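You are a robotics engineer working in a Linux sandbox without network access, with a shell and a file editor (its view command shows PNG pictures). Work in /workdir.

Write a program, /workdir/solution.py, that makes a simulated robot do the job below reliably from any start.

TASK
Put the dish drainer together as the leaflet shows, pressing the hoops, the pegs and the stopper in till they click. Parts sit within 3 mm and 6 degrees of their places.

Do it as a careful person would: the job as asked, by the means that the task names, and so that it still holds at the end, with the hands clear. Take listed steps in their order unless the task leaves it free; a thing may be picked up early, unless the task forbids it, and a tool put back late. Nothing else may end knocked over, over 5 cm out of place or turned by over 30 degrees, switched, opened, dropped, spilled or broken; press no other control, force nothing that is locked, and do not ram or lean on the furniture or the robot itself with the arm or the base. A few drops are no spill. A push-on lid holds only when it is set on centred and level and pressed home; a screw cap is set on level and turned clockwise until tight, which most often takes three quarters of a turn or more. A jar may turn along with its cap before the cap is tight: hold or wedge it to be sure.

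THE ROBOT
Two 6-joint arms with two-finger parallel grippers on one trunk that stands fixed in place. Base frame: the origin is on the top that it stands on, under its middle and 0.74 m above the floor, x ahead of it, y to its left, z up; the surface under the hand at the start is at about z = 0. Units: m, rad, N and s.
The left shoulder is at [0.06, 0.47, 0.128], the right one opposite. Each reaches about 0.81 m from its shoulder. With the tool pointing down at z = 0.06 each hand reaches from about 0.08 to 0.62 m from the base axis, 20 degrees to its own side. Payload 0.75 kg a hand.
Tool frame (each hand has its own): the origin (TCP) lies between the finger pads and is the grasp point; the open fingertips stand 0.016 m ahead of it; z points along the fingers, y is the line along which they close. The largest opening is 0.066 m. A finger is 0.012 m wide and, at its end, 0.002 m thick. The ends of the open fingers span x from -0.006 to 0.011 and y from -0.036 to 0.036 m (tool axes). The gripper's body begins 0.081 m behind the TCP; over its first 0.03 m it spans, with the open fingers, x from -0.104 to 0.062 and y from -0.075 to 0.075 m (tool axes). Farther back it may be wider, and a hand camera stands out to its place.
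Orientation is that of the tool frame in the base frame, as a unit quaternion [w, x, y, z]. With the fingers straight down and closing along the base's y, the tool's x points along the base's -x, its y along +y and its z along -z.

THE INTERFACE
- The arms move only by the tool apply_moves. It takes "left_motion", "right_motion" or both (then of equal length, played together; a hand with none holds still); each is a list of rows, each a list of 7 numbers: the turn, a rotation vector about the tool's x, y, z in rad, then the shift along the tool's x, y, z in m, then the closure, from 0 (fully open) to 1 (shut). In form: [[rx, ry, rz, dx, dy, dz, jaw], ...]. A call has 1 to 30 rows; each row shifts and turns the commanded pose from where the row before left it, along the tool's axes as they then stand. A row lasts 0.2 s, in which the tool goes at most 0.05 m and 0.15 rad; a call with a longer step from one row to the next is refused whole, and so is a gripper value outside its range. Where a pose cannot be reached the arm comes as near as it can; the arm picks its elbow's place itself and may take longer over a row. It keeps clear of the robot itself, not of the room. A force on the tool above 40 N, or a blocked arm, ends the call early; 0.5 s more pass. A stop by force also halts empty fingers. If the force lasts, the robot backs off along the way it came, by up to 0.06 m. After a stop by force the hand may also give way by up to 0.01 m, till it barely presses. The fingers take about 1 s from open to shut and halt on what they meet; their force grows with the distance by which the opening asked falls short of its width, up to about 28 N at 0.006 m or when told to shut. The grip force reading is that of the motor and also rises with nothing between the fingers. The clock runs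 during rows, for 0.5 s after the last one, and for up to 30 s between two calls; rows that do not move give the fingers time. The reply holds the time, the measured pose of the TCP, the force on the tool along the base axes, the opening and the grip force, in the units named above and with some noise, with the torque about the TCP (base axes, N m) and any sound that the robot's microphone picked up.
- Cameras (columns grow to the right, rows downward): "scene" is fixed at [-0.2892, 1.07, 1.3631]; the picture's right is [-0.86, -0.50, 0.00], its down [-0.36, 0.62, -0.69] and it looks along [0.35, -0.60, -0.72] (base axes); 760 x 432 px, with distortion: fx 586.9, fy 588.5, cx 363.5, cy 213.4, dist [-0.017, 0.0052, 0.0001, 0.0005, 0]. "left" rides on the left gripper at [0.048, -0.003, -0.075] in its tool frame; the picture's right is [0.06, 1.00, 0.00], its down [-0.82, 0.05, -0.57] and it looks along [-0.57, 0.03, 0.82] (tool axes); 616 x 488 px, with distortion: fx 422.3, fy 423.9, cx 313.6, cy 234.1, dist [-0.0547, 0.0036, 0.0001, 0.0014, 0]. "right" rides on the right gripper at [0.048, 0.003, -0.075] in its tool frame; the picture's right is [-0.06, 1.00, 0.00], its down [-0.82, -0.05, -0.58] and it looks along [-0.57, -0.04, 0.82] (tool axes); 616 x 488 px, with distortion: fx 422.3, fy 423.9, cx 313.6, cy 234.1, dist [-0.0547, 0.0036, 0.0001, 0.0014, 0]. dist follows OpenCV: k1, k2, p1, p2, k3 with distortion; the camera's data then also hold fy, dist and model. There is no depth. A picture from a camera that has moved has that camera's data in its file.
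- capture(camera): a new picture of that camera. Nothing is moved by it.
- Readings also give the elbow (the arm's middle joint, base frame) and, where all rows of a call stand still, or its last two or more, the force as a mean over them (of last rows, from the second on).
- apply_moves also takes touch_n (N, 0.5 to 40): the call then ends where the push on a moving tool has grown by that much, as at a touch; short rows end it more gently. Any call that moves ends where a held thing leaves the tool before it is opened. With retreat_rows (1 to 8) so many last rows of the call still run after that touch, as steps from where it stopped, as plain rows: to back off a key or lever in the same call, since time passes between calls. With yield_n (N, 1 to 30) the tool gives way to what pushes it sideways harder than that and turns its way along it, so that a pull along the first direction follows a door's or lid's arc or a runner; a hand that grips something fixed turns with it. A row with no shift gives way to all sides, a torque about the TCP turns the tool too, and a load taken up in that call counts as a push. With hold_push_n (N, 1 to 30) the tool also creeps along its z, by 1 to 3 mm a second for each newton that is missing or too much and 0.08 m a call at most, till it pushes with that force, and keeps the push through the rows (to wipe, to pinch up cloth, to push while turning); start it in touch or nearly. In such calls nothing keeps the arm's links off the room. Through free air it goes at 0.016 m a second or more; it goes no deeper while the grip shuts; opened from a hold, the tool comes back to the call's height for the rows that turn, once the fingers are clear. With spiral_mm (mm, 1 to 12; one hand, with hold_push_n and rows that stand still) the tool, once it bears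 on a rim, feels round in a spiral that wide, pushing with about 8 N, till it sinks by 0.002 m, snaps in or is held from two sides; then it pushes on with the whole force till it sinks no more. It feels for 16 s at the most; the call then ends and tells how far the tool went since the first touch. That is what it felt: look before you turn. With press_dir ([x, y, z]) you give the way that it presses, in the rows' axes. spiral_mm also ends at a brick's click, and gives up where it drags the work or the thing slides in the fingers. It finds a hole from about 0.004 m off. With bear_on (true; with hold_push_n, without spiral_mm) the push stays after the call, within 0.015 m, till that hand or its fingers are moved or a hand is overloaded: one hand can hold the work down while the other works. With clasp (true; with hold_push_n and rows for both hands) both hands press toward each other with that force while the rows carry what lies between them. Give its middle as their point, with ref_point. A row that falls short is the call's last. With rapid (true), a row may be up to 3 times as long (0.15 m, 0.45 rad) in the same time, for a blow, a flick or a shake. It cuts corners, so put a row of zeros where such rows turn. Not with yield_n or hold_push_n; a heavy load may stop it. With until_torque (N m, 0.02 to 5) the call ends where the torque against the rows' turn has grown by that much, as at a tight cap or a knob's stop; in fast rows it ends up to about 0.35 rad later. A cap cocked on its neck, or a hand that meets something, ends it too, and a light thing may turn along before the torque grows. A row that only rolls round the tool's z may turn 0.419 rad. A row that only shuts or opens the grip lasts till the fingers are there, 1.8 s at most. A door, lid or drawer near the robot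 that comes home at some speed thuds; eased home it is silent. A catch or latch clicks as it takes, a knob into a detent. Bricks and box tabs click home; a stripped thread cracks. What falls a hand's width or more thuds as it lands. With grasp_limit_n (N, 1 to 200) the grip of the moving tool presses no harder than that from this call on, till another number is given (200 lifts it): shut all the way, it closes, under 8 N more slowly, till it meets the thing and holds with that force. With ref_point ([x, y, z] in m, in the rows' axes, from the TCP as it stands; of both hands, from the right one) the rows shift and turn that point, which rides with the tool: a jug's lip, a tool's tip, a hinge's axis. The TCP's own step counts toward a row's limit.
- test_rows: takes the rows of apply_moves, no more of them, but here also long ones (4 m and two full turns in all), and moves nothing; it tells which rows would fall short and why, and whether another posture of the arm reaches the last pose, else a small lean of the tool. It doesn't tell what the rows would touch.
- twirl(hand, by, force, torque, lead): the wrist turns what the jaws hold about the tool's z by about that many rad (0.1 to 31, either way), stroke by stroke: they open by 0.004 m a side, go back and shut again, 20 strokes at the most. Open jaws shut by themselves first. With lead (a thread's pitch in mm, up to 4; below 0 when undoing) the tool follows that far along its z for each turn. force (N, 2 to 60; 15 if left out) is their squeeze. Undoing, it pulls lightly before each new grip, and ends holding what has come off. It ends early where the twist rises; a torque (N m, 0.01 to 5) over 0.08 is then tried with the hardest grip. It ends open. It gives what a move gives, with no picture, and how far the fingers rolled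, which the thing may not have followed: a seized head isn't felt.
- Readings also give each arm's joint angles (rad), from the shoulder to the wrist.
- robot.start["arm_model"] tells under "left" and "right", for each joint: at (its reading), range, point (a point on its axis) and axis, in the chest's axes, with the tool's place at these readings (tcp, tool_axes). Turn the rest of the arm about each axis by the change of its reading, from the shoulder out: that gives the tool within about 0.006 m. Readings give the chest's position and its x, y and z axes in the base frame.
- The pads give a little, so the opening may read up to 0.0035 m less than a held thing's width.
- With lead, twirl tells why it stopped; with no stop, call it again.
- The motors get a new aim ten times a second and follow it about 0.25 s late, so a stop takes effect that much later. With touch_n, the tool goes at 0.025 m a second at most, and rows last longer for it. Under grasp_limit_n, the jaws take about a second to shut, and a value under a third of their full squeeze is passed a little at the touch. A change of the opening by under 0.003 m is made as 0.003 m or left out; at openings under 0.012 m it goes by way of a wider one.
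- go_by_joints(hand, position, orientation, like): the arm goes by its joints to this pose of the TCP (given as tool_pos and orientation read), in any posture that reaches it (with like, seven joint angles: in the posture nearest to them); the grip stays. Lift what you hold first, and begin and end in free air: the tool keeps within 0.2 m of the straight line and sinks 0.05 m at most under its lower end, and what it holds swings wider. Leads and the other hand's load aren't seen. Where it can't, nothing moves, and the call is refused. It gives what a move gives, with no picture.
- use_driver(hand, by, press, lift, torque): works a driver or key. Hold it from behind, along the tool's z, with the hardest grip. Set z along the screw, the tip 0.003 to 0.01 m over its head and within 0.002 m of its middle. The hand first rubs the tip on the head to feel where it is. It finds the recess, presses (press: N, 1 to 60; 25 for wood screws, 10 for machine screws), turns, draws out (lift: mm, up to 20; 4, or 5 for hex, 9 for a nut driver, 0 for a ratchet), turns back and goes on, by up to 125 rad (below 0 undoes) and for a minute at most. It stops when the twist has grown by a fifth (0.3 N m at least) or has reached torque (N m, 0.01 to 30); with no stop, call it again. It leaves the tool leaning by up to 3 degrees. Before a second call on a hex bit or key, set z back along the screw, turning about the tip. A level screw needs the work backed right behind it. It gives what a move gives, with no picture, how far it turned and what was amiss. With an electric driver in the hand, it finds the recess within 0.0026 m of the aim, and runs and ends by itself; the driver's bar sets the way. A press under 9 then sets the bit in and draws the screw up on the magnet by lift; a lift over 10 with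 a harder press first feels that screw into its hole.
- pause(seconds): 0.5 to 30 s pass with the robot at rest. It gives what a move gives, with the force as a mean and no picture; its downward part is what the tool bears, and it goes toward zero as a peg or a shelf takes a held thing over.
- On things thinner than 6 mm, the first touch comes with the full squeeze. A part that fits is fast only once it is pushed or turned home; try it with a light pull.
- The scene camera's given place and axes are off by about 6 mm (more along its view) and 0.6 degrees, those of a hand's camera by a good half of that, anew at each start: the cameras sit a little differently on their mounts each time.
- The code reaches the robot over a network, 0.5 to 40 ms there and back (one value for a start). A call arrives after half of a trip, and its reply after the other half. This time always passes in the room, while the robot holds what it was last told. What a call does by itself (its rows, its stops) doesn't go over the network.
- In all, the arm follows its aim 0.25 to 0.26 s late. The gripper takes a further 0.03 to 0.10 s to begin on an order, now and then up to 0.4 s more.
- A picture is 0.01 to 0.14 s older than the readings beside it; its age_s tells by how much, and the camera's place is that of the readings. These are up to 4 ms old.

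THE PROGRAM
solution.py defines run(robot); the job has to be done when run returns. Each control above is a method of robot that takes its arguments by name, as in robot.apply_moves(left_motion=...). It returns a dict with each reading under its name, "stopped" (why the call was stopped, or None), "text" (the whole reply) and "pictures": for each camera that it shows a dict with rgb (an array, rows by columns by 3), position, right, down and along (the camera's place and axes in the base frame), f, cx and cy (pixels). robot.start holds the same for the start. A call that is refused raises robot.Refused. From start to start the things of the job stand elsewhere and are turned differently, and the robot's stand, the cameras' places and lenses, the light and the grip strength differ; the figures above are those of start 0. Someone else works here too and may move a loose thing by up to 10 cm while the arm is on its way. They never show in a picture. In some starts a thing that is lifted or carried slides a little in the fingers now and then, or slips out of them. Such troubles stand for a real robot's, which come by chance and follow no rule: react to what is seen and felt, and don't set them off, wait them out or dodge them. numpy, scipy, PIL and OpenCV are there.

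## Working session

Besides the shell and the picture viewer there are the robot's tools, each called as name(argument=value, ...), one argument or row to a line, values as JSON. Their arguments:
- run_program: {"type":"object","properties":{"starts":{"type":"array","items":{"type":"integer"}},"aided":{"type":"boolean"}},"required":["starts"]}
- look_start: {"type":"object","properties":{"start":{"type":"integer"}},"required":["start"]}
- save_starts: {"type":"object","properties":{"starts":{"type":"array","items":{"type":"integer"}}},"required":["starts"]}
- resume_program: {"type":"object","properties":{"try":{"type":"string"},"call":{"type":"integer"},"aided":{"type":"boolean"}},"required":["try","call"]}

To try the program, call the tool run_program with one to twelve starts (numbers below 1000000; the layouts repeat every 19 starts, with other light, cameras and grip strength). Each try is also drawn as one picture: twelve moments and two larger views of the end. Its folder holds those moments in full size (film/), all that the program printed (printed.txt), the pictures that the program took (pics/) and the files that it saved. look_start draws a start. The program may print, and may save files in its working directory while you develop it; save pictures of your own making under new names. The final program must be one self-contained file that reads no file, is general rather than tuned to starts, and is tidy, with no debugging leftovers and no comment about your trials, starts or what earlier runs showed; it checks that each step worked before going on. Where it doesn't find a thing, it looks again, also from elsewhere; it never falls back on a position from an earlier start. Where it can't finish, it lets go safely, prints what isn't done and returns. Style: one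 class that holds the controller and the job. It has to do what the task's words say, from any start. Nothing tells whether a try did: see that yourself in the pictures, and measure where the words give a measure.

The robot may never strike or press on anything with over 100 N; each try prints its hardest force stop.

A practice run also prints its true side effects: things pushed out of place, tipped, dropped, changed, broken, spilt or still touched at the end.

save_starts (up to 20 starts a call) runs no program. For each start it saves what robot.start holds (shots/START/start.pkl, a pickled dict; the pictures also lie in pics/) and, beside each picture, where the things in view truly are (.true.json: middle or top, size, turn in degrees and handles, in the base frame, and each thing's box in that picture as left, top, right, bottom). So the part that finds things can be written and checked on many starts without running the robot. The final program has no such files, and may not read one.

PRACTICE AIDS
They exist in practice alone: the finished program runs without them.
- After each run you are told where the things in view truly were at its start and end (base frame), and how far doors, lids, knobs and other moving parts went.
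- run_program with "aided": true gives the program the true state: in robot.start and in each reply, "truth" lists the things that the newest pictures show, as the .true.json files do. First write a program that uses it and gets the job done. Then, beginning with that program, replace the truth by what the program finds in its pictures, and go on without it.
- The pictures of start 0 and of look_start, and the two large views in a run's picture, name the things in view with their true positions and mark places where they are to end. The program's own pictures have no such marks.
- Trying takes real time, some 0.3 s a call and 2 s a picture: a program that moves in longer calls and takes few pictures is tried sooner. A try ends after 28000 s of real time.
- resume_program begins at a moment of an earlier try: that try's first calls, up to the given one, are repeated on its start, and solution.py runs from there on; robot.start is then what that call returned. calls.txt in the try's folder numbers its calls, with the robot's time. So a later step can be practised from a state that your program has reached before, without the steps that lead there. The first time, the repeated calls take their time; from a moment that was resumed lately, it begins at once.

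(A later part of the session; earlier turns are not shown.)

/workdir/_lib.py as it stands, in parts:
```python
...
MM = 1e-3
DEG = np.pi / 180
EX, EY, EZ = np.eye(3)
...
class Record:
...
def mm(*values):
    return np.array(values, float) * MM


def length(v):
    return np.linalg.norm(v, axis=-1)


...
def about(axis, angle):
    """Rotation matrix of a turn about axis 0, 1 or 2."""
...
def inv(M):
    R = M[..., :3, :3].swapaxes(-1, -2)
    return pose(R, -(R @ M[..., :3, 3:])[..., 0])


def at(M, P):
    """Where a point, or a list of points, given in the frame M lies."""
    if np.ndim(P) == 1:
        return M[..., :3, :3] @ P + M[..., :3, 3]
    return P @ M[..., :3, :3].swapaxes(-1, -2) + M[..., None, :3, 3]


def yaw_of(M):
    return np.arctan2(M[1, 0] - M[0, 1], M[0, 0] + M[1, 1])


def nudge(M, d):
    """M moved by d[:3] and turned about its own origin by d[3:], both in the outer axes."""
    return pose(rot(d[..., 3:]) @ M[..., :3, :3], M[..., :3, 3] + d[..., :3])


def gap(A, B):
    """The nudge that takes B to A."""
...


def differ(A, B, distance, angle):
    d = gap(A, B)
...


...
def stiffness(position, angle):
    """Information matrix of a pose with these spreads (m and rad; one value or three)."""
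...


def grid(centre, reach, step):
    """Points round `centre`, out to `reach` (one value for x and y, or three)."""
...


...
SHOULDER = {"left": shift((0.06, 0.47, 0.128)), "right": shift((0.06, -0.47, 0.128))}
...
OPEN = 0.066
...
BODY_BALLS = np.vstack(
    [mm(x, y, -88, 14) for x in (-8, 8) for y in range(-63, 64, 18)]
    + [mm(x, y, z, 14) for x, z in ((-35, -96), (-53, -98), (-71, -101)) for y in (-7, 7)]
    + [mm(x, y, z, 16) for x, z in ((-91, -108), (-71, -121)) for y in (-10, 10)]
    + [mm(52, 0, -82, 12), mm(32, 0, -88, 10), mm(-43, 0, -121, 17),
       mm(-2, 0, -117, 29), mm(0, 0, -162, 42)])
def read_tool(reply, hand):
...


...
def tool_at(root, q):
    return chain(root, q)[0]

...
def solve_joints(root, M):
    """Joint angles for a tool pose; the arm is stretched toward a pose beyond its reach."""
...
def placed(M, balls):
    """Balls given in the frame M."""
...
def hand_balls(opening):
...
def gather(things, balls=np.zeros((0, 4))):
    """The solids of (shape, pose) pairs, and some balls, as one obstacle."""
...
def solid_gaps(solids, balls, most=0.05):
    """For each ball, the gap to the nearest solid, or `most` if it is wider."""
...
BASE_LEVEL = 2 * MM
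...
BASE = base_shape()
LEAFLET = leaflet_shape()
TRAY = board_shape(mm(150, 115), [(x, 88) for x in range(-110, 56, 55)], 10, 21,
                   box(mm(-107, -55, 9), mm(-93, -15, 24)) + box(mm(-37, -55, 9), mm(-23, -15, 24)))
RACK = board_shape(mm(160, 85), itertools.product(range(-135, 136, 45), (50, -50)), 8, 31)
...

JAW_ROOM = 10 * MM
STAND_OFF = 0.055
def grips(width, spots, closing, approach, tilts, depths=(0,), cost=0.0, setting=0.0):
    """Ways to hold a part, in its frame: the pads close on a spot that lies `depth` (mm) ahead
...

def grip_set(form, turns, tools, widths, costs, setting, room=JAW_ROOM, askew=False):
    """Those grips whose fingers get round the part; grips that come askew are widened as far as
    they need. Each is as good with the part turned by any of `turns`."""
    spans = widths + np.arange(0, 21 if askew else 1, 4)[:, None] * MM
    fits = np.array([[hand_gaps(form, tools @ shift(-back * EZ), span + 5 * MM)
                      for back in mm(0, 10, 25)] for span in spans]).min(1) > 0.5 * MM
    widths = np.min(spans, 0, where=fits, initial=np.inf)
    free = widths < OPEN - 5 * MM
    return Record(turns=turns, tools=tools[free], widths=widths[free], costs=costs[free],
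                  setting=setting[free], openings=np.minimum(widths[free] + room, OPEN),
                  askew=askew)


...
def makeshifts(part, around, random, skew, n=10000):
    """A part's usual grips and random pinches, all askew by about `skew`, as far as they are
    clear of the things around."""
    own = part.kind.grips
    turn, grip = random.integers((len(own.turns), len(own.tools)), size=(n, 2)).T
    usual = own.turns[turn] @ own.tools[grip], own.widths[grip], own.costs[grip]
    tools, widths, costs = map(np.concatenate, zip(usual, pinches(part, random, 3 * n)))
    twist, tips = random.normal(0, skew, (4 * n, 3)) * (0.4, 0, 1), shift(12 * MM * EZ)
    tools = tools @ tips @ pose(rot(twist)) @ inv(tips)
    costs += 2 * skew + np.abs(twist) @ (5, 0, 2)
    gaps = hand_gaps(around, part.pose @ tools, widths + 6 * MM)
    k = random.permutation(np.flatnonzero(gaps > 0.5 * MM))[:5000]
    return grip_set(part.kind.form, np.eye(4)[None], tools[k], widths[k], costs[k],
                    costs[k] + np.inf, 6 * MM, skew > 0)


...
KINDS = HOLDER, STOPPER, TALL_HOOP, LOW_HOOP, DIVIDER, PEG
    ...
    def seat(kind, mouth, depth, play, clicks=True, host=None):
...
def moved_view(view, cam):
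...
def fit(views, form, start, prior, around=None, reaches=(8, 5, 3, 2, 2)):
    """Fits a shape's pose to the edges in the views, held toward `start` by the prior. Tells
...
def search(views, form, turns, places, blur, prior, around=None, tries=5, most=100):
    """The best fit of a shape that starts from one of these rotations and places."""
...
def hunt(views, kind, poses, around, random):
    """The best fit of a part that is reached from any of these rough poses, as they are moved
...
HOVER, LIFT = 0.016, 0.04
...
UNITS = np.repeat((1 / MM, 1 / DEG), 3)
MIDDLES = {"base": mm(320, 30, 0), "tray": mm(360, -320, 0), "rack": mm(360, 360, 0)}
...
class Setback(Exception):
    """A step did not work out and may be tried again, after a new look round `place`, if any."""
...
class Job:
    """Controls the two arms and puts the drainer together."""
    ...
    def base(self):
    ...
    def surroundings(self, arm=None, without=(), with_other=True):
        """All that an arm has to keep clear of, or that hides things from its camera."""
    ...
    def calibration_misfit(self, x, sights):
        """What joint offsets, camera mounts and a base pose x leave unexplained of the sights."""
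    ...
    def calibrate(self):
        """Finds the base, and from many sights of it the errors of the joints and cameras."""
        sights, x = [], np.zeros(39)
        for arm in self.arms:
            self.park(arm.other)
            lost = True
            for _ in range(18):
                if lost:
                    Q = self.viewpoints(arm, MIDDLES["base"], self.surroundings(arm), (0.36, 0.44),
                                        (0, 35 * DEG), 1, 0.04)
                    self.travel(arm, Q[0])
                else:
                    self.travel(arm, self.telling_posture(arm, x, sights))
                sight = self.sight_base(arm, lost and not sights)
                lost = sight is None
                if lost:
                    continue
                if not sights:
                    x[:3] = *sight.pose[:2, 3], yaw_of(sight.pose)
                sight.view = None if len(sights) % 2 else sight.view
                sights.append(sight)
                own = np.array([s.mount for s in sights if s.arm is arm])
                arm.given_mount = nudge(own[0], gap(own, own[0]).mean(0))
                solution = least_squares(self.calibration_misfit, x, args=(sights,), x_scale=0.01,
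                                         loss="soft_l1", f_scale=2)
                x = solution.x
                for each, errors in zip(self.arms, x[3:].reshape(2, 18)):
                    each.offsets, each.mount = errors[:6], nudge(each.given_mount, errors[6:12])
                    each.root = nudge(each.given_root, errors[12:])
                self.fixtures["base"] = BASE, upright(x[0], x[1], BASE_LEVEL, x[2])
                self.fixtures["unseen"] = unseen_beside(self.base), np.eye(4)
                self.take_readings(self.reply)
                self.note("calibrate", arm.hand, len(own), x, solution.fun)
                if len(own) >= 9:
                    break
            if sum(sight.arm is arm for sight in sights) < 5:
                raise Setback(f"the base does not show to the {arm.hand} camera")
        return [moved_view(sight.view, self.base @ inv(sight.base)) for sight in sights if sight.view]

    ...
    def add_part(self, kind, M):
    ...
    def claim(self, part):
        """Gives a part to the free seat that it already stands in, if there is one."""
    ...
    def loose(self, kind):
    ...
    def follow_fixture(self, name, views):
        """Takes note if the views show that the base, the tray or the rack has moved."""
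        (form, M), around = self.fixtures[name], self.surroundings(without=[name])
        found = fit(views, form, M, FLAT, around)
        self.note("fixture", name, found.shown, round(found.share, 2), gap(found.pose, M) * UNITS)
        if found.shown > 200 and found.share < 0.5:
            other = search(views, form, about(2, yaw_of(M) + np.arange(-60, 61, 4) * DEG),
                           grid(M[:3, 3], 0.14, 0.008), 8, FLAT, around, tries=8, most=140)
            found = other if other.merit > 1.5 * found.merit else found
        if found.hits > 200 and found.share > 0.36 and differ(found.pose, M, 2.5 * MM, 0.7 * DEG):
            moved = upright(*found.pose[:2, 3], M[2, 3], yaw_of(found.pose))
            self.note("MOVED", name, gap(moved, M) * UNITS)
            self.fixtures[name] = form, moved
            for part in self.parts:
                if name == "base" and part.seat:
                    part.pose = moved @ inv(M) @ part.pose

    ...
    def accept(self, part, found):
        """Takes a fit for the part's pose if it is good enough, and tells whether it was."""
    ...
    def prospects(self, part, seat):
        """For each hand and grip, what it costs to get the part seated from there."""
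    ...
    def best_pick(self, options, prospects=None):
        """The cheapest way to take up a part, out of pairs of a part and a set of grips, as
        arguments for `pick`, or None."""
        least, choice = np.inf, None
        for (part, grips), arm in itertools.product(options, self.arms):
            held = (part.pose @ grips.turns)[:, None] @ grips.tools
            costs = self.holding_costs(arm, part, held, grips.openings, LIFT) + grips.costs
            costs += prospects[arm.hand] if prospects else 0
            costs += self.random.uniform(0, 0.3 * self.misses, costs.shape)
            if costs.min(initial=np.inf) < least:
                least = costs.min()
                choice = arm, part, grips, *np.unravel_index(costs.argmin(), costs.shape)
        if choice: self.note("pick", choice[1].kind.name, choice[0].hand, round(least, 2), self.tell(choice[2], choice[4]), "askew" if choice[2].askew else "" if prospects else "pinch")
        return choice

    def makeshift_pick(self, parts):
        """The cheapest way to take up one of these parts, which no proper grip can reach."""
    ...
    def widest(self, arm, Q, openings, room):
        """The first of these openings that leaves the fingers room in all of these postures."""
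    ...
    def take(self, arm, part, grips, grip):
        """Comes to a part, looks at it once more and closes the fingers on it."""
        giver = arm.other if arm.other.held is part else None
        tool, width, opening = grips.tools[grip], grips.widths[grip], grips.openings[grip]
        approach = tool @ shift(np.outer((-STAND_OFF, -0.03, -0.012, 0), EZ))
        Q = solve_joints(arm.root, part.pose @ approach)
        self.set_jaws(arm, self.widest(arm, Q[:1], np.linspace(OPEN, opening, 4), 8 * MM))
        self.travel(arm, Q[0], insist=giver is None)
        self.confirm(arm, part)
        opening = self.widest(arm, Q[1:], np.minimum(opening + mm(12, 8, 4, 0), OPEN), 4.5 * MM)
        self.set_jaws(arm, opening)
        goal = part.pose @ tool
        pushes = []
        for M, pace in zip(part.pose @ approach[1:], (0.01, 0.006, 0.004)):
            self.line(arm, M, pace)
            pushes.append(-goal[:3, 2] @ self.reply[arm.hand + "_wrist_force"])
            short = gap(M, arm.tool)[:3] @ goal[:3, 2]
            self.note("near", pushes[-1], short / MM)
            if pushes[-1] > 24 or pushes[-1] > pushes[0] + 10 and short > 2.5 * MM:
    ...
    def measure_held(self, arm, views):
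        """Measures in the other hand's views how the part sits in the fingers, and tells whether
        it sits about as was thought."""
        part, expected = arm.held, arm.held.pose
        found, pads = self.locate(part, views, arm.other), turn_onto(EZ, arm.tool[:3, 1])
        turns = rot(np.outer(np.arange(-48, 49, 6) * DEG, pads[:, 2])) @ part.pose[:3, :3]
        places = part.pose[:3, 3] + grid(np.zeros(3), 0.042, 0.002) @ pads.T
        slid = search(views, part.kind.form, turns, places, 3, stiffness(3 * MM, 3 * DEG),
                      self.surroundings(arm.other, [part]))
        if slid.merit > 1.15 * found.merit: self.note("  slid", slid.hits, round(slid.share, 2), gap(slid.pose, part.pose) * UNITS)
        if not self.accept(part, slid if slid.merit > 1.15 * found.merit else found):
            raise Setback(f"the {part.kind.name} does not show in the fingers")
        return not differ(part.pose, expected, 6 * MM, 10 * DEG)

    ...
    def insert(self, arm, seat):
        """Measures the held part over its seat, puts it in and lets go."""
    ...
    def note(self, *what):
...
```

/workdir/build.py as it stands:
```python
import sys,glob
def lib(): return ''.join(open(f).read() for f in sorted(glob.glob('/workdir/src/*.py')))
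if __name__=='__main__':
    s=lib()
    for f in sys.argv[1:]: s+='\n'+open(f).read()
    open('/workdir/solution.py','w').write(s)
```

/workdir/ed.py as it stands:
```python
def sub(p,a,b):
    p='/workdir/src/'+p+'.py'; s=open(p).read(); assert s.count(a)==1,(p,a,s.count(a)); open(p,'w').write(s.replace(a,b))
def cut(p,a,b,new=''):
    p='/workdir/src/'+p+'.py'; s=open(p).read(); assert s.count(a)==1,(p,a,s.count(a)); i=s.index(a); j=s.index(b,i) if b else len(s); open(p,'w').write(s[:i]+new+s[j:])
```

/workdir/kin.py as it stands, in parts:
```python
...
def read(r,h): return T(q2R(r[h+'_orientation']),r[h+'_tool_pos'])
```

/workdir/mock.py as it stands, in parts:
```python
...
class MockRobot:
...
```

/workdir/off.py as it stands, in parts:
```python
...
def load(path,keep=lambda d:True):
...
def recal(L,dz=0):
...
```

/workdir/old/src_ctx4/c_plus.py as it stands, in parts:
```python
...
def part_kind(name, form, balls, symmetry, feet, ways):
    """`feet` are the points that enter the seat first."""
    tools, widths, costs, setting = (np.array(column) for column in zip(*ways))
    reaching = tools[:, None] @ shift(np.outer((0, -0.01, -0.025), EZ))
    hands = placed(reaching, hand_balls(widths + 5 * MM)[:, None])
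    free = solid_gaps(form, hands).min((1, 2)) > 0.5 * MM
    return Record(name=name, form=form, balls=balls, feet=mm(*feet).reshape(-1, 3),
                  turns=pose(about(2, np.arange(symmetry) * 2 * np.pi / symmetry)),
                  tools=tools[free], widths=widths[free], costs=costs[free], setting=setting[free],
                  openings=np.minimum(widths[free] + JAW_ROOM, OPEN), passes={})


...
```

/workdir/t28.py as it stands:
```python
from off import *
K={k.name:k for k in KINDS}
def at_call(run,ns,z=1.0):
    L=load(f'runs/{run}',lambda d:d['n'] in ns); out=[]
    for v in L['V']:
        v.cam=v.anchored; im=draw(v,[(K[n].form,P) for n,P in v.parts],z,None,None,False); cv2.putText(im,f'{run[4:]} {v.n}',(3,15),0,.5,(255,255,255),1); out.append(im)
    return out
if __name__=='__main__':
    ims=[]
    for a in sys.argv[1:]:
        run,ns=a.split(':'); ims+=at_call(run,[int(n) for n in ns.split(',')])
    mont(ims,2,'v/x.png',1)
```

View /workdir/v/stop.png

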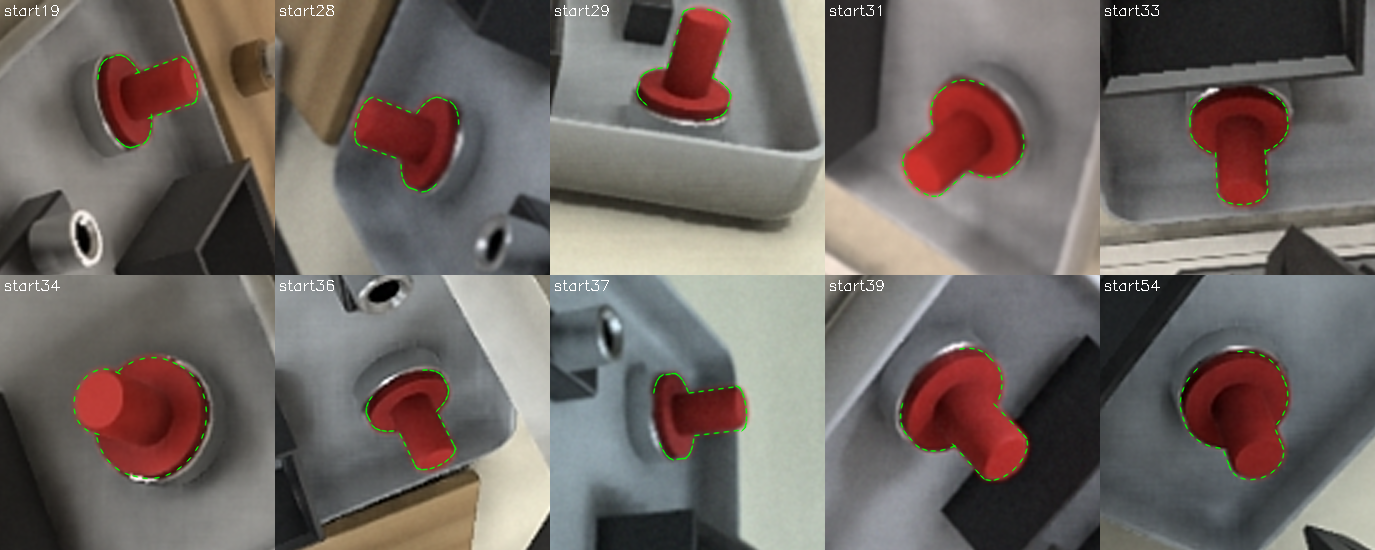

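View /workdir/v/x.png

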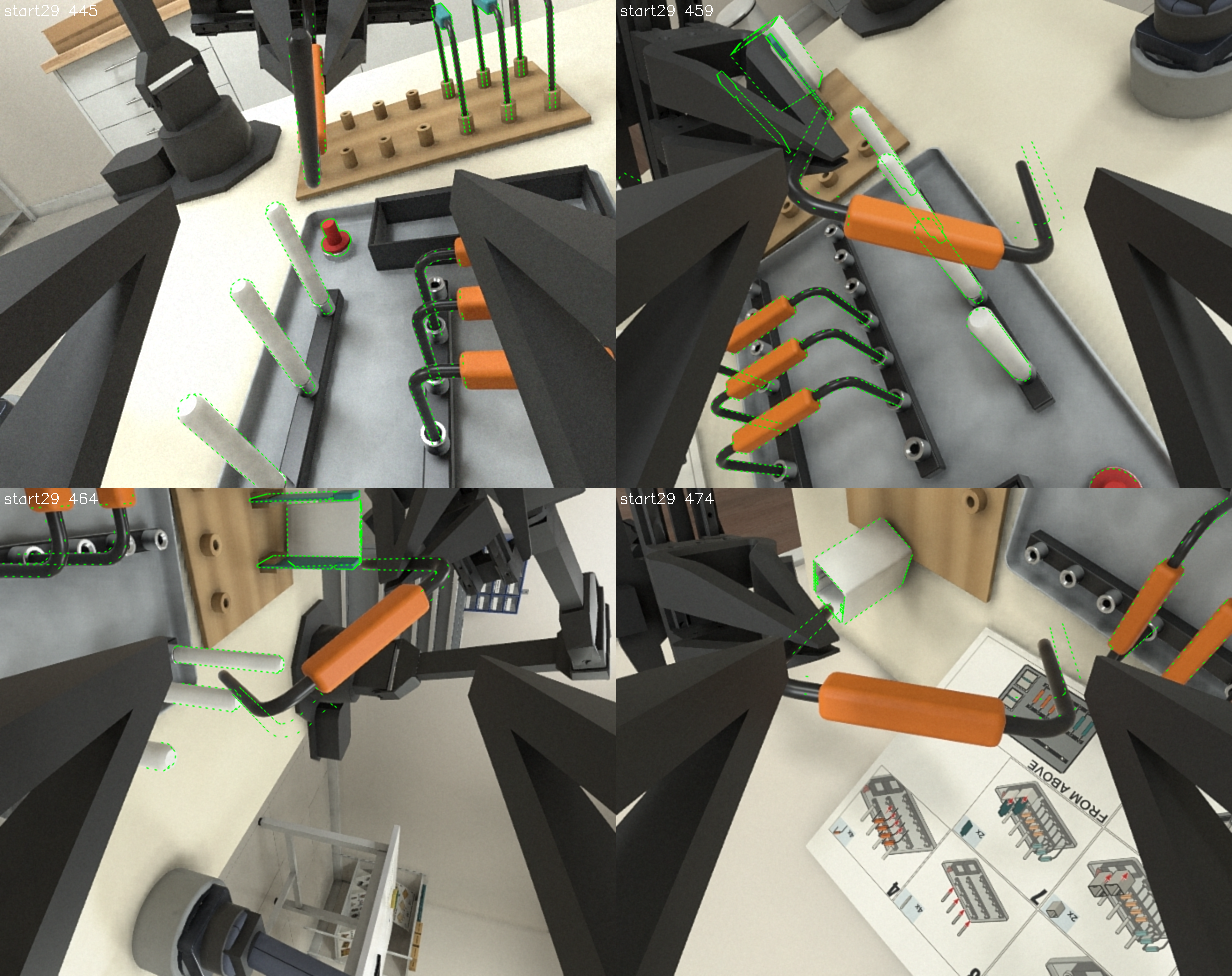

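```bash
cd /workdir && grep -h -A1 "===== low hoop 8" runs/01[34]*/notes.txt | grep pick | cut -d' ' -f3- ; cat > t37.py <<'EOF'
from off import *
from mock import MockRobot
L=load('runs/014_start39',lambda d:d['n']<50); V=L['V']; ims=[]
online=[v.cam for v in V]; recal(L); B=L['views'][40]['base']
for v,c in zip(V,online):
    f=fit([v],BASE,B,stiffness(5*MM,1*DEG))
    w=moved_view(v,c)
    if v.base is None: g=search([w],BASE,about(2,np.arange(0,360,5)*DEG),grid(MIDDLES['base']+BASE_LEVEL*EZ,(.18,.15,0),.009),8,stiffness(mm(30,30,15),.06),tries=8,most=200)
    else: g=search([w],BASE,about(2,yaw_of(v.base)+np.arange(-10,11,2.5)*DEG),grid(v.base[:3,3],.05,.005),8,stiffness(mm(30,30,15),.06),tries=4,most=200)
    print(v.n,v.hand,f.hits,round(f.share,2),gap(f.pose,B)*UNITS,'| online',g.hits,round(g.share,2),gap(v.cam@inv(c)@g.pose,B)*UNITS)
EOF
python3 t37.py; grep " cal " runs/014_start39/notes.txt; grep -B8 "could not be reached" runs/014_start{39,28}/notes.txt | cut -c1-170
```

```text
pick low hoop left 1.56 w12 at [ 0.   1.5 44. ] tilt 0 
pick low hoop left 2.28 w5 at [ 0.   53.35  0.2 ] tilt 60 
pick low hoop left 1.4 w12 at [ 0.   1.5 44. ] tilt 0 
pick low hoop left 1.17 w12 at [ 0.  -1.5 44. ] tilt 0 
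pick low hoop left 1.74 w12 at [ 0.  -1.5 44. ] tilt 0 
pick low hoop left 1.45 w5 at [  7.37 -50.18 -12.13] tilt 89 pinch
pick low hoop left 1.55 w12 at [ 0.  -1.5 44. ] tilt 0 
pick low hoop left 2.2 w5 at [ 0.   53.35  0.2 ] tilt 60 
pick low hoop left 1.44 w12 at [ 0.  -1.5 44. ] tilt 0 
pick low hoop left 1.29 w12 at [ 0.   1.5 44. ] tilt 0 
pick low hoop left 1.28 w12 at [ 0.   1.5 44. ] tilt 0 
pick low hoop left 1.42 w12 at [ 0.   1.5 44. ] tilt 0 
pick low hoop left 3.49 w12 at [ 0.   21.32 34.07] tilt 75 
pick low hoop left 1.78 w12 at [ 0.   1.5 44. ] tilt 0 
pick low hoop left 1.4 w12 at [ 0.   1.5 44. ] tilt 0 
pick low hoop left 2.35 w5 at [ 0.   53.35  0.2 ] tilt 60 
pick low hoop left 1.69 w12 at [ 0.  -1.5 44. ] tilt 0 
pick low hoop left 1.76 w12 at [ 0.   1.5 44. ] tilt 0 
pick low hoop left 1.68 w12 at [ 0.   1.5 44. ] tilt 0 
pick low hoop left 1.17 w12 at [ 0.  -1.5 44. ] tilt 0 
6 left 537 0.83 [ 0.16  0.03  0.01 -0.01  0.17  0.04] | online 538 0.83 [ 0.16  0.04  0.   -0.01  0.16  0.04]
8 left 257 0.72 [-0.13 -0.04  0.2  -0.05  0.03 -0.05] | online 259 0.72 [-0.13 -0.05  0.19 -0.04  0.02 -0.05]
10 left 293 0.8 [ 0.98 -0.23  0.25  0.   -0.1   0.01] | online 290 0.79 [ 0.99 -0.24  0.24 -0.01 -0.1   0.  ]
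12 left 417 0.75 [ 0.3  -0.23  0.17  0.03  0.06 -0.02] | online 415 0.75 [ 0.3  -0.23  0.17  0.03  0.06 -0.02]
14 left 455 0.73 [ 0.2  -0.14 -0.03 -0.05 -0.05  0.01] | online 464 0.73 [ 0.14 -0.12  0.03 -0.03 -0.06  0.02]
16 left 355 0.69 [ 0.05 -0.01 -0.55 -0.02 -0.08 -0.01] | online 356 0.7 [ 0.05 -0.01 -0.55 -0.03 -0.08 -0.01]
18 left 192 0.65 [-0.09 -0.54 -0.04  0.04 -0.02 -0.12] | online 190 0.64 [-0.09 -0.51  0.01  0.07 -0.02 -0.11]
21 left 387 0.75 [0.27 0.11 0.14 0.03 0.06 0.01] | online 389 0.76 [0.27 0.11 0.13 0.03 0.06 0.01]
23 left 461 0.82 [-0.   -0.1  -0.1   0.02  0.05  0.  ] | online 462 0.82 [-0.   -0.1  -0.1   0.03  0.05  0.  ]
27 right 582 0.94 [-0.2   0.27 -0.32  0.12  0.05 -0.02] | online 583 0.94 [-0.2   0.28 -0.34  0.12  0.04 -0.03]
29 right 404 0.85 [-0.16 -0.07 -0.07  0.02  0.09 -0.03] | online 406 0.86 [-0.16 -0.06 -0.08  0.02  0.1  -0.03]
32 right 493 0.89 [ 0.4   0.21 -0.16 -0.03 -0.07 -0.02] | online 493 0.89 [ 0.4   0.21 -0.15 -0.03 -0.08 -0.03]
34 right 309 0.8 [ 0.09 -0.03  0.02  0.03  0.01  0.01] | online 309 0.8 [ 0.1  -0.03  0.02  0.04  0.01  0.01]
36 right 392 0.88 [-0.01 -0.15  0.37 -0.05 -0.05  0.02] | online 391 0.88 [-0.01 -0.14  0.36 -0.04 -0.05  0.02]
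38 right 579 0.94 [ 0.01 -0.16  0.22 -0.04 -0.02 -0.03] | online 579 0.94 [-0.   -0.15  0.21 -0.04 -0.02 -0.03]
40 right 525 0.89 [ 0.02 -0.01 -0.19 -0.02 -0.   -0.02] | online 523 0.89 [ 0.03 -0.01 -0.19 -0.03 -0.   -0.02]
42 right 352 0.82 [-0.11 -0.06 -0.03 -0.05 -0.   -0.06] | online 350 0.82 [-0.12 -0.06 -0.03 -0.05 -0.   -0.06]
44 right 527 0.88 [ 0.06  0.11  0.12  0.02 -0.09  0.08] | online 527 0.88 [ 0.06  0.11  0.13  0.01 -0.09  0.08]
46 left 2 1.0 [ 0.02  0.25 -0.07 -0.01  0.   -0.  ] | online 15 0.29 [ 17.46  48.3    2.23  -0.14  -0.45 -10.94]
48 left 13 1.0 [ 0.01  0.18 -0.03 -0.11 -0.06 -0.08] | online 58 0.48 [13.78 11.7  -8.8  -5.69  1.76 -0.58]
23 75s cal left 9 off [ 2.23  0.06 -0.28  2.96  1.34  2.17] mount [ 2.58 -1.1  -5.55] [0.12 0.01 0.05] root [ 0.   -0.    0.92] base [294.09  40.66] 178.64 rms 15.31 75s
44 155s cal right 9 off [ 0.86 -0.39 -0.25 -1.61  0.11 -4.2 ] mount [-0.24  3.27  0.71] [ 0.   -0.06 -0.09] root [2.56 1.71 0.14] base [269.22  27.57] 175.7 rms 10.89 155s
runs/014_start39/notes.txt-92 1002s hunt stopper 299 0.82 [ 311.6  -304.08   22.48]
runs/014_start39/notes.txt-92 1002s found stopper [ 311.6  -304.08   22.48] [-0.11  0.93 -0.36]
runs/014_start39/notes.txt-92 1002s ===== stopper 0
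runs/014_start39/notes.txt-92 1019s pick stopper right 2.35 w28 at [  5.08   0.   -10.2 ] tilt 120 
runs/014_start39/notes.txt-95 1031s refit stopper 37 0.97 [ 0.19  0.28 -0.85 -0.17 -0.15 -0.33]
runs/014_start39/notes.txt-97 1033s near 4.700580872823828 0.6089714705592115
runs/014_start39/notes.txt-98 1033s near 4.9338330452602435 0.18893274240730074
runs/014_start39/notes.txt-99 1035s near 30.66541538207093 6.126064934838862
runs/014_start39/notes.txt:101 1037s SETBACK the stopper could not be reached
--
runs/014_start28/notes.txt-87 939s found holder [ 534.75 -277.35   53.74] [0.25 0.02 0.97]
runs/014_start28/notes.txt-93 1005s hunt stopper 386 0.9 [ 332.3  -272.23   21.37]
runs/014_start28/notes.txt-93 1005s found stopper [ 332.3  -272.23   21.37] [-0.92 -0.21 -0.34]
runs/014_start28/notes.txt-93 1005s ===== stopper 0
runs/014_start28/notes.txt-93 1085s pick stopper right 2.67 w14 at [-3.38 10.11 11.07] tilt 93 pinch
runs/014_start28/notes.txt-98 1104s refit stopper 44 0.9 [-0.17 -0.17  1.06 -0.08  0.27  0.04]
runs/014_start28/notes.txt-99 1104s near 4.232539784356684 -0.6364728522022263
runs/014_start28/notes.txt-100 1106s near 17.651312854273574 5.045126857396264
runs/014_start28/notes.txt:102 1109s SETBACK the stopper could not be reached
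```

```bash
cd /workdir && cat > t38.py <<'EOF'
from off import *
K={k.name:k for k in KINDS}
for run,n0,n in (('014_start39',95,99),('014_start28',98,100)):
    L=load('runs/'+run,lambda d:d['n']==n0); v=L['V'][0]
    off,mount,gm,root=L['cal']['right']; r=L['log'][n-1][2]
    T=tool_at(root,solve_joints(SHOULDER['right'],read_tool(r,'right'))+off); op=r['right_opening']
    F=np.array(r['right_wrist_force']); tq=np.array(r['right_ft_torque'])
    print(run,T[:3,3]/MM,T[:3,2],op,F,tq,'tool F',T[:3,:3].T@F,'lever',T[:3,:3].T@np.cross(F,tq)/(F@F)/MM)
    B=hand_balls(op)
    for nm,f,M in [(nm,K[nm].form,M) for nm,M in v.parts]+[('tray',TRAY,L['fixtures']['tray'])]:
        g=solid_gaps(gather([(f,M)]),placed(T,B)); 
        if g.min()<.012: print('  ',nm,M[:3,3]/MM,'gap %.1f'%(g.min()/MM),B[g.argmin()]/MM,'top in tool',at(inv(T)@M,K[nm].tops[0])/MM if nm in('peg','divider') else '')
EOF
python3 t38.py; python3 t28.py 014_start39:95 014_start28:98
```

```text
014_start39 [ 315.48 -311.23   36.44] [ 0.05  0.16 -0.99] 0.05 [-2.  -3.1 30.5] [-1.57  0.81  0.06] tool F [ -1.9    0.1  -30.66] lever [46.75 33.32 -2.79]
   divider [ 297.45 -372.05   66.56] gap 4.5 [ 32.   0. -88.  10.] top in tool [ 43.73  19.43 -96.64]
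   stopper [ 311.6  -304.08   22.48] gap 7.2 [-2.  26.5 14.8  1.8] top in tool 
   tray [ 326.6  -336.71    0.36] gap 7.8 [ 7.  26.5 14.8  1.8] top in tool 
014_start28 [ 317.04 -278.06   45.92] [ 0.28  0.14 -0.95] 0.0202 [-2.1 -0.8 17.8] [-0.92  0.83 -0.12] tool F [  3.36  -1.02 -17.59] lever [-56.05  38.71 -12.95]
   peg [ 250.43 -220.72   61.64] gap 10.3 [ -8. -63. -88.  14.] top in tool [-27.77 -77.18 -75.16]
   divider [ 266.37 -343.     65.58] gap 8.6 [-35.   7. -96.  14.] top in tool [-37.4   44.35 -96.22]
   divider [ 336.57 -339.55   66.09] gap 1.1 [ 15.   27.1 -42.   11.2] top in tool [ 28.09  58.86 -76.59]
   stopper [ 332.3  -272.23   21.37] gap 4.2 [ 7.  11.6 14.8  1.8] top in tool 
```

View /workdir/v/x.png

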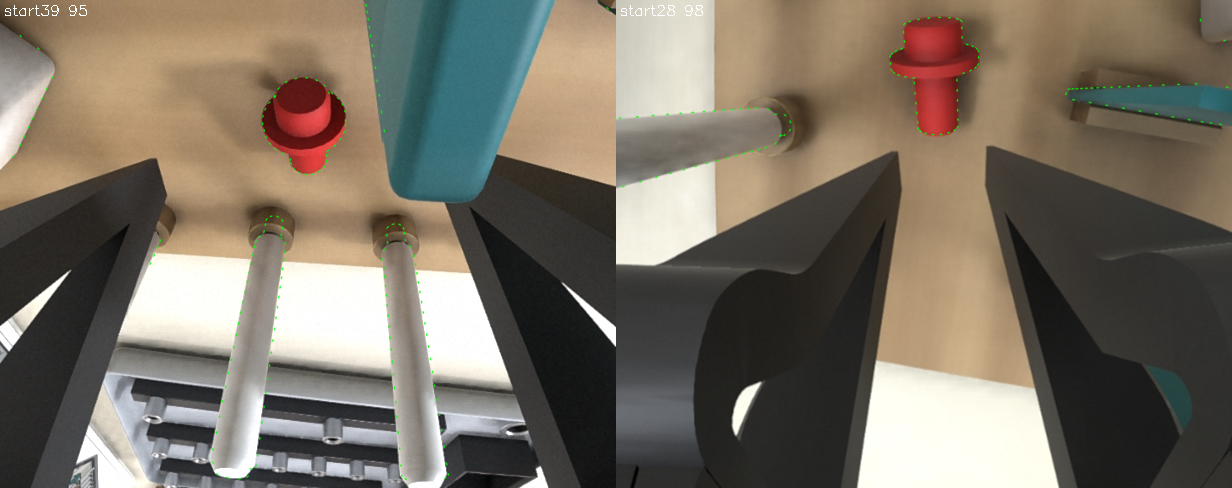

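```bash
cd /workdir && cat > t39.py <<'EOF'
from off import *
K={k.name:k for k in KINDS}
im=np.full((800,900,3),255,np.uint8); px=lambda p:(int(500+p[0]*4),int(400+p[1]*4))
for b in BODY_BALLS/MM: cv2.circle(im,px(b),int(b[3]*4),(200,200,200),1)
TOP={'divider':mm(*[c for x in np.linspace(-14.5,14.5,7) for c in (x,0,57)]).reshape(-1,3),'peg':mm(0,0,52.5)[None],'tall hoop':mm(*[c for x in np.linspace(-27,27,9) for c in (0,x,61)]).reshape(-1,3),'holder':mm(27,36,47,-27,36,47,27,-36,47,-27,-36,47).reshape(-1,3)}
for run in sorted(glob.glob('runs/01[0-4]_*')):
    try: L=pickle.load(open(run+'/log.pkl','rb'))
    except Exception: continue
    for l in open(run+'/notes.txt'):
        w=l.split()
        if len(w)<4 or w[2]!='near': continue
        n=int(w[0]); push=float(w[3]); v=[d for d in L['views'] if d['n']<n][-1]; h=v['hand']
        off,mount,gm,root=L['cal'][h]; r=L['log'][n-1][2]
        T=tool_at(root,solve_joints(SHOULDER[h],read_tool(r,h))+off)
        for nm,M in v['parts']:
            if nm in TOP:
                P=at(inv(T)@M,TOP[nm])/MM; k=(P[:,2]<-93)&(length(P[:,:2])<85)
                if k.any():
                    p=P[k][length(P[k,:2]).argmin()]
                    if length(p[:2])<70: print(run[5:],n,h,nm,p.round(0),'r %.0f'%length(p[:2]),'push %.0f'%push,'open %.0f'%(r[h+'_opening']/MM))
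                    for p in P[k]: cv2.circle(im,px(p),4,(0,0,255) if push>14 else (0,160,0) if p[2]<-99 else (255,160,0),-1)
cv2.imwrite('v/x.png',im)
EOF
python3 t39.py
```

```text
012_start10 326 right peg [-31. -55. -95.] r 63 push 3 open 19
012_start10 327 right peg [ -31.  -57. -107.] r 65 push 2 open 19
012_start10 327 right peg [ 33. -55. -95.] r 64 push 2 open 19
012_start16 93 right divider [ 47.  24. -99.] r 53 push 3 open 50
012_start4 94 right divider [  58.   18. -105.] r 61 push 4 open 42
012_start6 380 right peg [ 38. -53. -94.] r 65 push 3 open 28
012_start8 265 left tall hoop [  53.   -6. -358.] r 53 push 3 open 35
012_start8 265 left tall hoop [  10.    2. -341.] r 10 push 3 open 35
012_start8 266 left tall hoop [  51.   -5. -376.] r 51 push 4 open 35
012_start8 266 left tall hoop [   8.    2. -352.] r 8 push 4 open 35
012_start8 267 left tall hoop [  52.   -5. -387.] r 52 push 4 open 35
012_start8 267 left tall hoop [   9.    2. -364.] r 9 push 4 open 35
012_start8 863 left peg [-58.  33. -94.] r 66 push 6 open 66
012_start8 864 left peg [ -54.   32. -104.] r 63 push 8 open 66
013_start23 101 right divider [ 36. -16. -94.] r 39 push 3 open 50
013_start26 96 right divider [ 54.  31. -94.] r 62 push 3 open 37
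013_start26 97 right divider [  48.   33. -108.] r 58 push 3 open 37
013_start26 97 right divider [ 55. -37. -94.] r 66 push 3 open 37
013_start26 98 right divider [  48.   31. -120.] r 57 push 4 open 37
013_start26 98 right divider [  41.  -36. -101.] r 55 push 4 open 37
013_start35 104 right peg [ 39. -31. -97.] r 50 push 3 open 45
014_start28 100 right divider [-35.  30. -94.] r 46 push 18 open 20
014_start28 134 right divider [ 47.  36. -94.] r 59 push 3 open 44
014_start28 135 right divider [  46.   37. -106.] r 59 push 3 open 44
014_start39 99 right divider [ 29.  18. -94.] r 35 push 31 open 50
```

View /workdir/v/x.png

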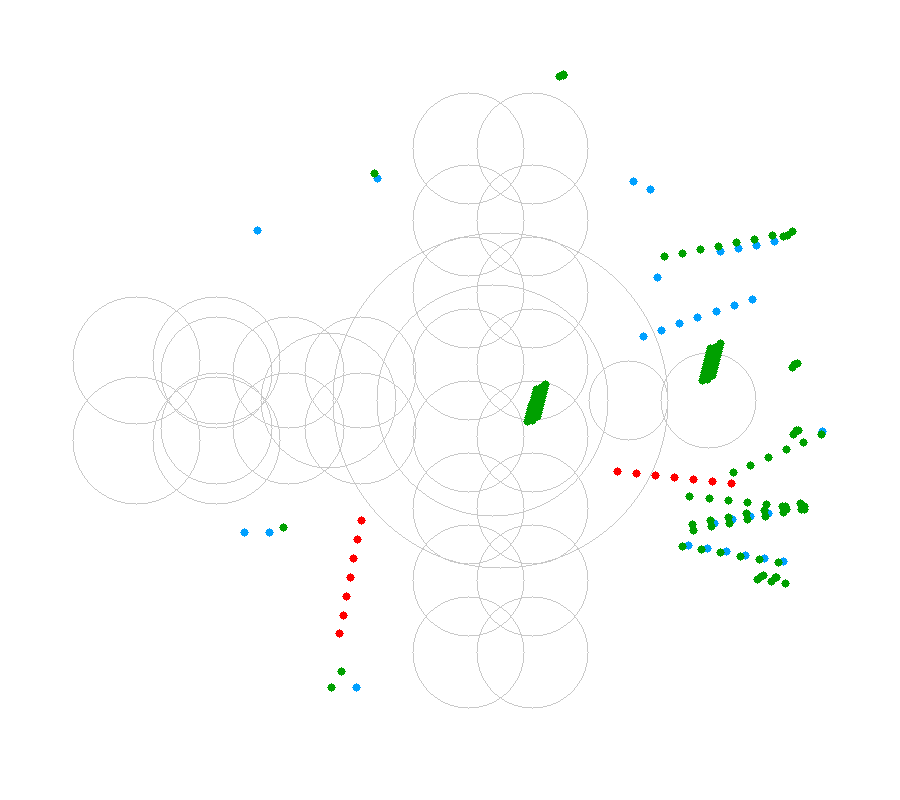

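```bash
cd /workdir && cat > /tmp/e1.py <<'EOF'
from ed import *
sub('a_geo','''    + [mm(52, 0, -82, 12),''','''    + [mm(x, side * y, -104, 14) for x, y in ((-28, 22), (24, 14)) for side in (-1, 1)]
    + [mm(52, 0, -82, 12),''')
sub('c_plus','JAW_ROOM = 10 * MM','JAW_ROOM, LEAST_ROOM = 10 * MM, 6 * MM')
sub('c_plus','setting, room=JAW_ROOM, askew=False','setting, askew=False')
sub('c_plus','''openings=np.minimum(widths[free] + room, OPEN),
                  askew=askew)''','''openings=np.minimum(widths[free] + JAW_ROOM, OPEN),
                  narrowest=np.minimum(widths[free] + LEAST_ROOM, OPEN), askew=askew)''')
sub('c_plus','tools, widths + 6 * MM)','tools, widths + LEAST_ROOM)')
sub('c_plus','np.inf, 6 * MM, skew > 0)','np.inf, skew > 0)')
sub('h_hands','held, grips.openings, LIFT)','held, grips.narrowest, LIFT)')
sub('h_hands','grips.widths[grip], grips.openings[grip]','grips.widths[grip], grips.narrowest[grip]')
sub('h_hands','''        opening = self.widest(arm, Q[1:], np.minimum(opening + mm(12, 8, 4, 0), OPEN), 4.5 * MM)
''','''        openings = np.minimum(opening + mm(16, 12, 8, 4, 2, 0), OPEN)
        opening = self.widest(arm, Q[1:], openings, 4.5 * MM)
''')
sub('f_job','(0, 35 * DEG), 1, 0.04)','(0, 35 * DEG), 40, 0.04)')
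sub('f_job','''                solution = least_squares(self.calibration_misfit, x, args=(sights,), x_scale=0.01,
                                         loss="soft_l1", f_scale=2)
                x = solution.x
''','''                for loss in ("soft_l1", "cauchy"):
                    x = least_squares(self.calibration_misfit, x, args=(sights,), x_scale=0.01,
                                      loss=loss, f_scale=3).x
''')
sub('f_job','x, solution.fun)','x, self.calibration_misfit(x, sights))')
sub('g_find','''        if found.hits > 200 and found.share > 0.36 and differ(found.pose, M, 2.5 * MM, 0.7 * DEG):
''','''        least = (2.5 * MM, 0.7 * DEG) if found.hits > 600 else (5 * MM, 1.4 * DEG)
        if found.hits > 200 and found.share > 0.36 and differ(found.pose, M, *least):
''')
cut('h_hands','''        slid = search(views''','''            raise Setback(f"the {part.kind.name} does not show in''','''        around = self.surroundings(arm.other, [part])
        slid = search(views, part.kind.form, turns, places, 3, stiffness(3 * MM, 3 * DEG), around)
        if slid.merit > 1.15 * found.merit:
            found = slid
            self.note("  slid", slid.hits, round(slid.share, 2), gap(slid.pose, part.pose) * UNITS)
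        if found.share < 0.65:
            swings = self.random.normal(size=(30000, 6)) * np.repeat((12 * MM, 20 * DEG), 3)
            swung = hunt(views, part.kind, nudge(arm.tool, swings) @ part.in_hand, around, self.random)
            self.note("  swung", swung.hits, round(swung.share, 2), gap(swung.pose, part.pose) * UNITS)
            found = swung if swung.merit > 1.5 * found.merit else found
        if not self.accept(part, found):
''')
EOF
python3 -c "import sys; sys.path.insert(0,'.'); exec(open('/tmp/e1.py').read())"
cat > t40.py <<'EOF'
from off import *
from mock import MockRobot
K={k.name:k for k in KINDS}
def scene(L,d):
    job=Job(MockRobot(1)); del job.fixtures['unseen']
    for k,f in {'tray':TRAY,'rack':RACK,'leaflet':LEAFLET}.items(): job.fixtures[k]=f,L['fixtures'][k]
    job.fixtures['base']=BASE,d['base']
    for nm,M in d['parts']: job.claim(job.add_part(K[nm],M))
    for a,q,T,o,h in zip(job.arms,d['qs'],d['tools'],d['openings'],d['held']):
        a.offsets,a.mount,a.given_mount,a.root=L['cal'][a.hand]; a.q,a.tool,a.opening=q,T,o
        if h: a.held=[p for p in job.parts if np.allclose(p.pose,h[1])][0]; a.held.in_hand=inv(T)@h[1]
    job.note=lambda *w: print('   ',*w,flush=True)
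    return job
if __name__=='__main__':
    for n in (459,464,469,474,479):
        L=load('runs/014_start29',lambda d:n-3<=d['n']<=n); V=L['V']; job=scene(L,[d for d in L['views'] if d['n']==n][0]); t=time.time()
        try: print(n,len(V),job.measure_held(job.right,V),gap(job.right.held.in_hand,np.eye(4))*UNITS,time.time()-t)
        except Setback as e: print(n,e)
EOF
cat > t41.py <<'EOF'
from t40 import *
for run in sys.argv[1:]:
    L=pickle.load(open(run+'/log.pkl','rb')); N=[l.split() for l in open(run+'/notes.txt')]; print(run)
    for key,i in (('stopper',0),('low',8)):
        ks=[j for j,w in enumerate(N) if w[2]=='=====' and w[-1]==str(i)][0]; w=[w for w in N[ks:] if w[2]=='pick'][0]; n=int(w[0])
        job=scene(L,[d for d in L['views'] if d['n']>n][0]); seat=job.seats[i]; free=job.loose(seat.kind)
        job.note=lambda *x: print('   was',w[5 if i==0 else 6],'now',*x[1:],flush=True)
        try: job.best_pick([(p,p.kind.grips) for p in free],job.prospects(free[0],seat)) or job.makeshift_pick(free)
        except Setback as e: print('   ',e)
EOF
(python3 t41.py runs/013* > /tmp/a.txt 2>&1 &); python3 t40.py; python3 t41.py runs/014*; cat /tmp/a.txt
```

```text
    refit low hoop 21 0.21 [ 0.56  0.38  0.5  -0.21  1.54  1.48]
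      slid 28 0.3 [ 0.19  9.42  1.12  3.08  0.72 -8.6 ]
      swung 92 0.82 [ 4.02  1.19 -3.79 -2.24 -5.31 -2.68]
459 2 True [ 23.77  -5.04  45.76  50.73 -45.07 -85.99] 7.53019118309021
    refit low hoop 34 0.28 [-0.73 -0.87  0.64  0.8   1.45  0.81]
      swung 90 0.78 [ 5.97  1.45 -2.63 -1.52 -4.5  -4.79]
464 2 False [ 24.58  -6.23  44.74 -43.03 -48.76  75.2 ] 7.191488265991211
    refit low hoop 34 0.34 [-0.52 -0.56  0.39 -2.85  0.12  0.71]
      swung 70 0.69 [ 6.25 -0.23  0.19 -0.47 -4.27 -5.2 ]
469 2 False [ 25.8   -5.75  44.39  48.8  -43.56 -87.16] 7.088396072387695
    refit low hoop 36 0.35 [ 1.87  0.45 -1.02 -1.12 -1.03  0.79]
      slid 40 0.54 [-3.37  6.07 17.08 -3.15 -1.61  3.88]
      swung 85 0.82 [ 5.89 -0.41 -0.3  -1.07 -3.91 -5.14]
474 2 True [ 26.79  -5.01  43.56 -41.57 -46.15  76.7 ] 7.427528142929077
    refit low hoop 23 0.21 [ 2.47 -2.4  -0.84  0.51 -1.12 -1.28]
      slid 36 0.25 [ -7.21 -20.82 -42.24   9.22   7.42  -4.42]
      swung 91 0.82 [  1.91 -10.75 -18.17  -2.53  -4.05  -8.08]
479 2 False [ 27.19  -4.62  43.04  46.18 -41.54 -86.83] 7.820106267929077
runs/014_start19
   was 1.36 now stopper right 1.29 w27 at [  0.75 -10.48  -5.73] tilt 101 pinch
   was 1.28 now low hoop left 0.78 w12 at [ 0.  -1.5 44. ] tilt 0 
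runs/014_start28
   was 2.67 now stopper right 3.05 w27 at [ -3.06   8.05 -11.74] tilt 119 askew
   was 1.42 now low hoop left 0.87 w12 at [ 0.   1.5 44. ] tilt 0 
runs/014_start29
   was 2.12 now stopper right 2.09 w28 at [  7.91   0.   -15.3 ] tilt 120 
   was 3.49 now low hoop left 1.02 w12 at [ 0.   1.5 44. ] tilt 0 
runs/014_start31
   was 2.18 now stopper right 1.96 w14 at [ 6.01  0.   17.13] tilt 45 
   was 1.78 now low hoop left 0.92 w12 at [ 0.   1.5 44. ] tilt 0 
runs/014_start33
   was 2.64 now stopper right 2.64 w28 at [10.   0.  -7.5] tilt 90 
   was 1.4 now low hoop left 0.83 w12 at [ 0.   1.5 44. ] tilt 0 
runs/014_start34
   was 2.88 now stopper right 2.87 w28 at [  9.41   0.   -12.7 ] tilt 120 
   was 2.35 now low hoop left 1.84 w12 at [ 0.    1.97 36.54] tilt 15 
runs/014_start36
   was 2.99 now stopper right 2.99 w28 at [  9.41   0.   -12.7 ] tilt 120 
   was 1.69 now low hoop left 1.0 w12 at [ 0.  -1.5 44. ] tilt 0 
runs/014_start37
   was 2.24 now stopper right 2.23 w28 at [  7.91   0.   -15.3 ] tilt 120 
   was 1.76 now low hoop left 0.87 w12 at [ 0.   1.5 44. ] tilt 0 
runs/014_start39
   was 2.35 now stopper right 2.58 w28 at [10.05  0.   -6.14] tilt 105 
   was 1.68 now low hoop left 0.85 w12 at [ 0.   1.5 44. ] tilt 0 
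runs/014_start54
   was 3.41 now stopper right 3.41 w28 at [10.05  0.   -6.14] tilt 105 
   was 1.17 now low hoop left 0.8 w12 at [ 0.  -1.5 44. ] tilt 0 
runs/013_start21
   was 2.04 now stopper right 2.03 w28 at [  7.91   0.   -15.3 ] tilt 120 
   was 1.56 now low hoop left 0.84 w12 at [ 0.   1.5 44. ] tilt 0 
runs/013_start22
   was 2.92 now stopper right 2.91 w28 at [  9.41   0.   -12.7 ] tilt 120 
   was 2.28 now low hoop left 1.02 w12 at [ 0.    1.97 36.54] tilt 15 
runs/013_start23
   was 2.84 now stopper right 3.33 w28 at [  9.27   0.   -13.04] tilt 105 
   was 1.4 now low hoop left 0.85 w12 at [ 0.   1.5 44. ] tilt 0 
runs/013_start24
   was 2.37 now stopper right 2.38 w28 at [ 10.05   0.   -10.14] tilt 105 
   was 1.17 now low hoop left 0.74 w12 at [ 0.  -1.5 44. ] tilt 0 
runs/013_start25
   was 2.02 now stopper right 2.05 w28 at [  7.91   0.   -15.3 ] tilt 120 
   was 1.74 now low hoop left 0.87 w12 at [ 0.  -1.5 44. ] tilt 0 
runs/013_start26
   was 2.53 now stopper right 2.49 w28 at [ 10.    0.  -10.5] tilt 90 
   was 1.45 now low hoop left 4.68 w12 at [-11.  -16.5  35. ] tilt 90 
runs/013_start27
   was 2.49 now stopper right 2.49 w28 at [  6.01   0.   -13.13] tilt 135 
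   was 1.55 now low hoop left 0.86 w12 at [ 0.  -1.5 44. ] tilt 0 
runs/013_start32
   was 3.0 now stopper right 2.96 w28 at [ 10.05   0.   -10.14] tilt 105 
   was 2.2 now low hoop left 1.0 w12 at [ 0.    0.93 37.32] tilt 15 
runs/013_start35
   was 2.4 now stopper right 2.4 w28 at [  9.41   0.   -12.7 ] tilt 120 
   was 1.44 now low hoop left 0.86 w12 at [ 0.  -1.5 44. ] tilt 0 
runs/013_start38
   was 1.43 now stopper right 1.35 w27 at [10.24 -2.35 -5.83] tilt 102 pinch
   was 1.29 now low hoop left 0.78 w12 at [ 0.   1.5 44. ] tilt 0 
```

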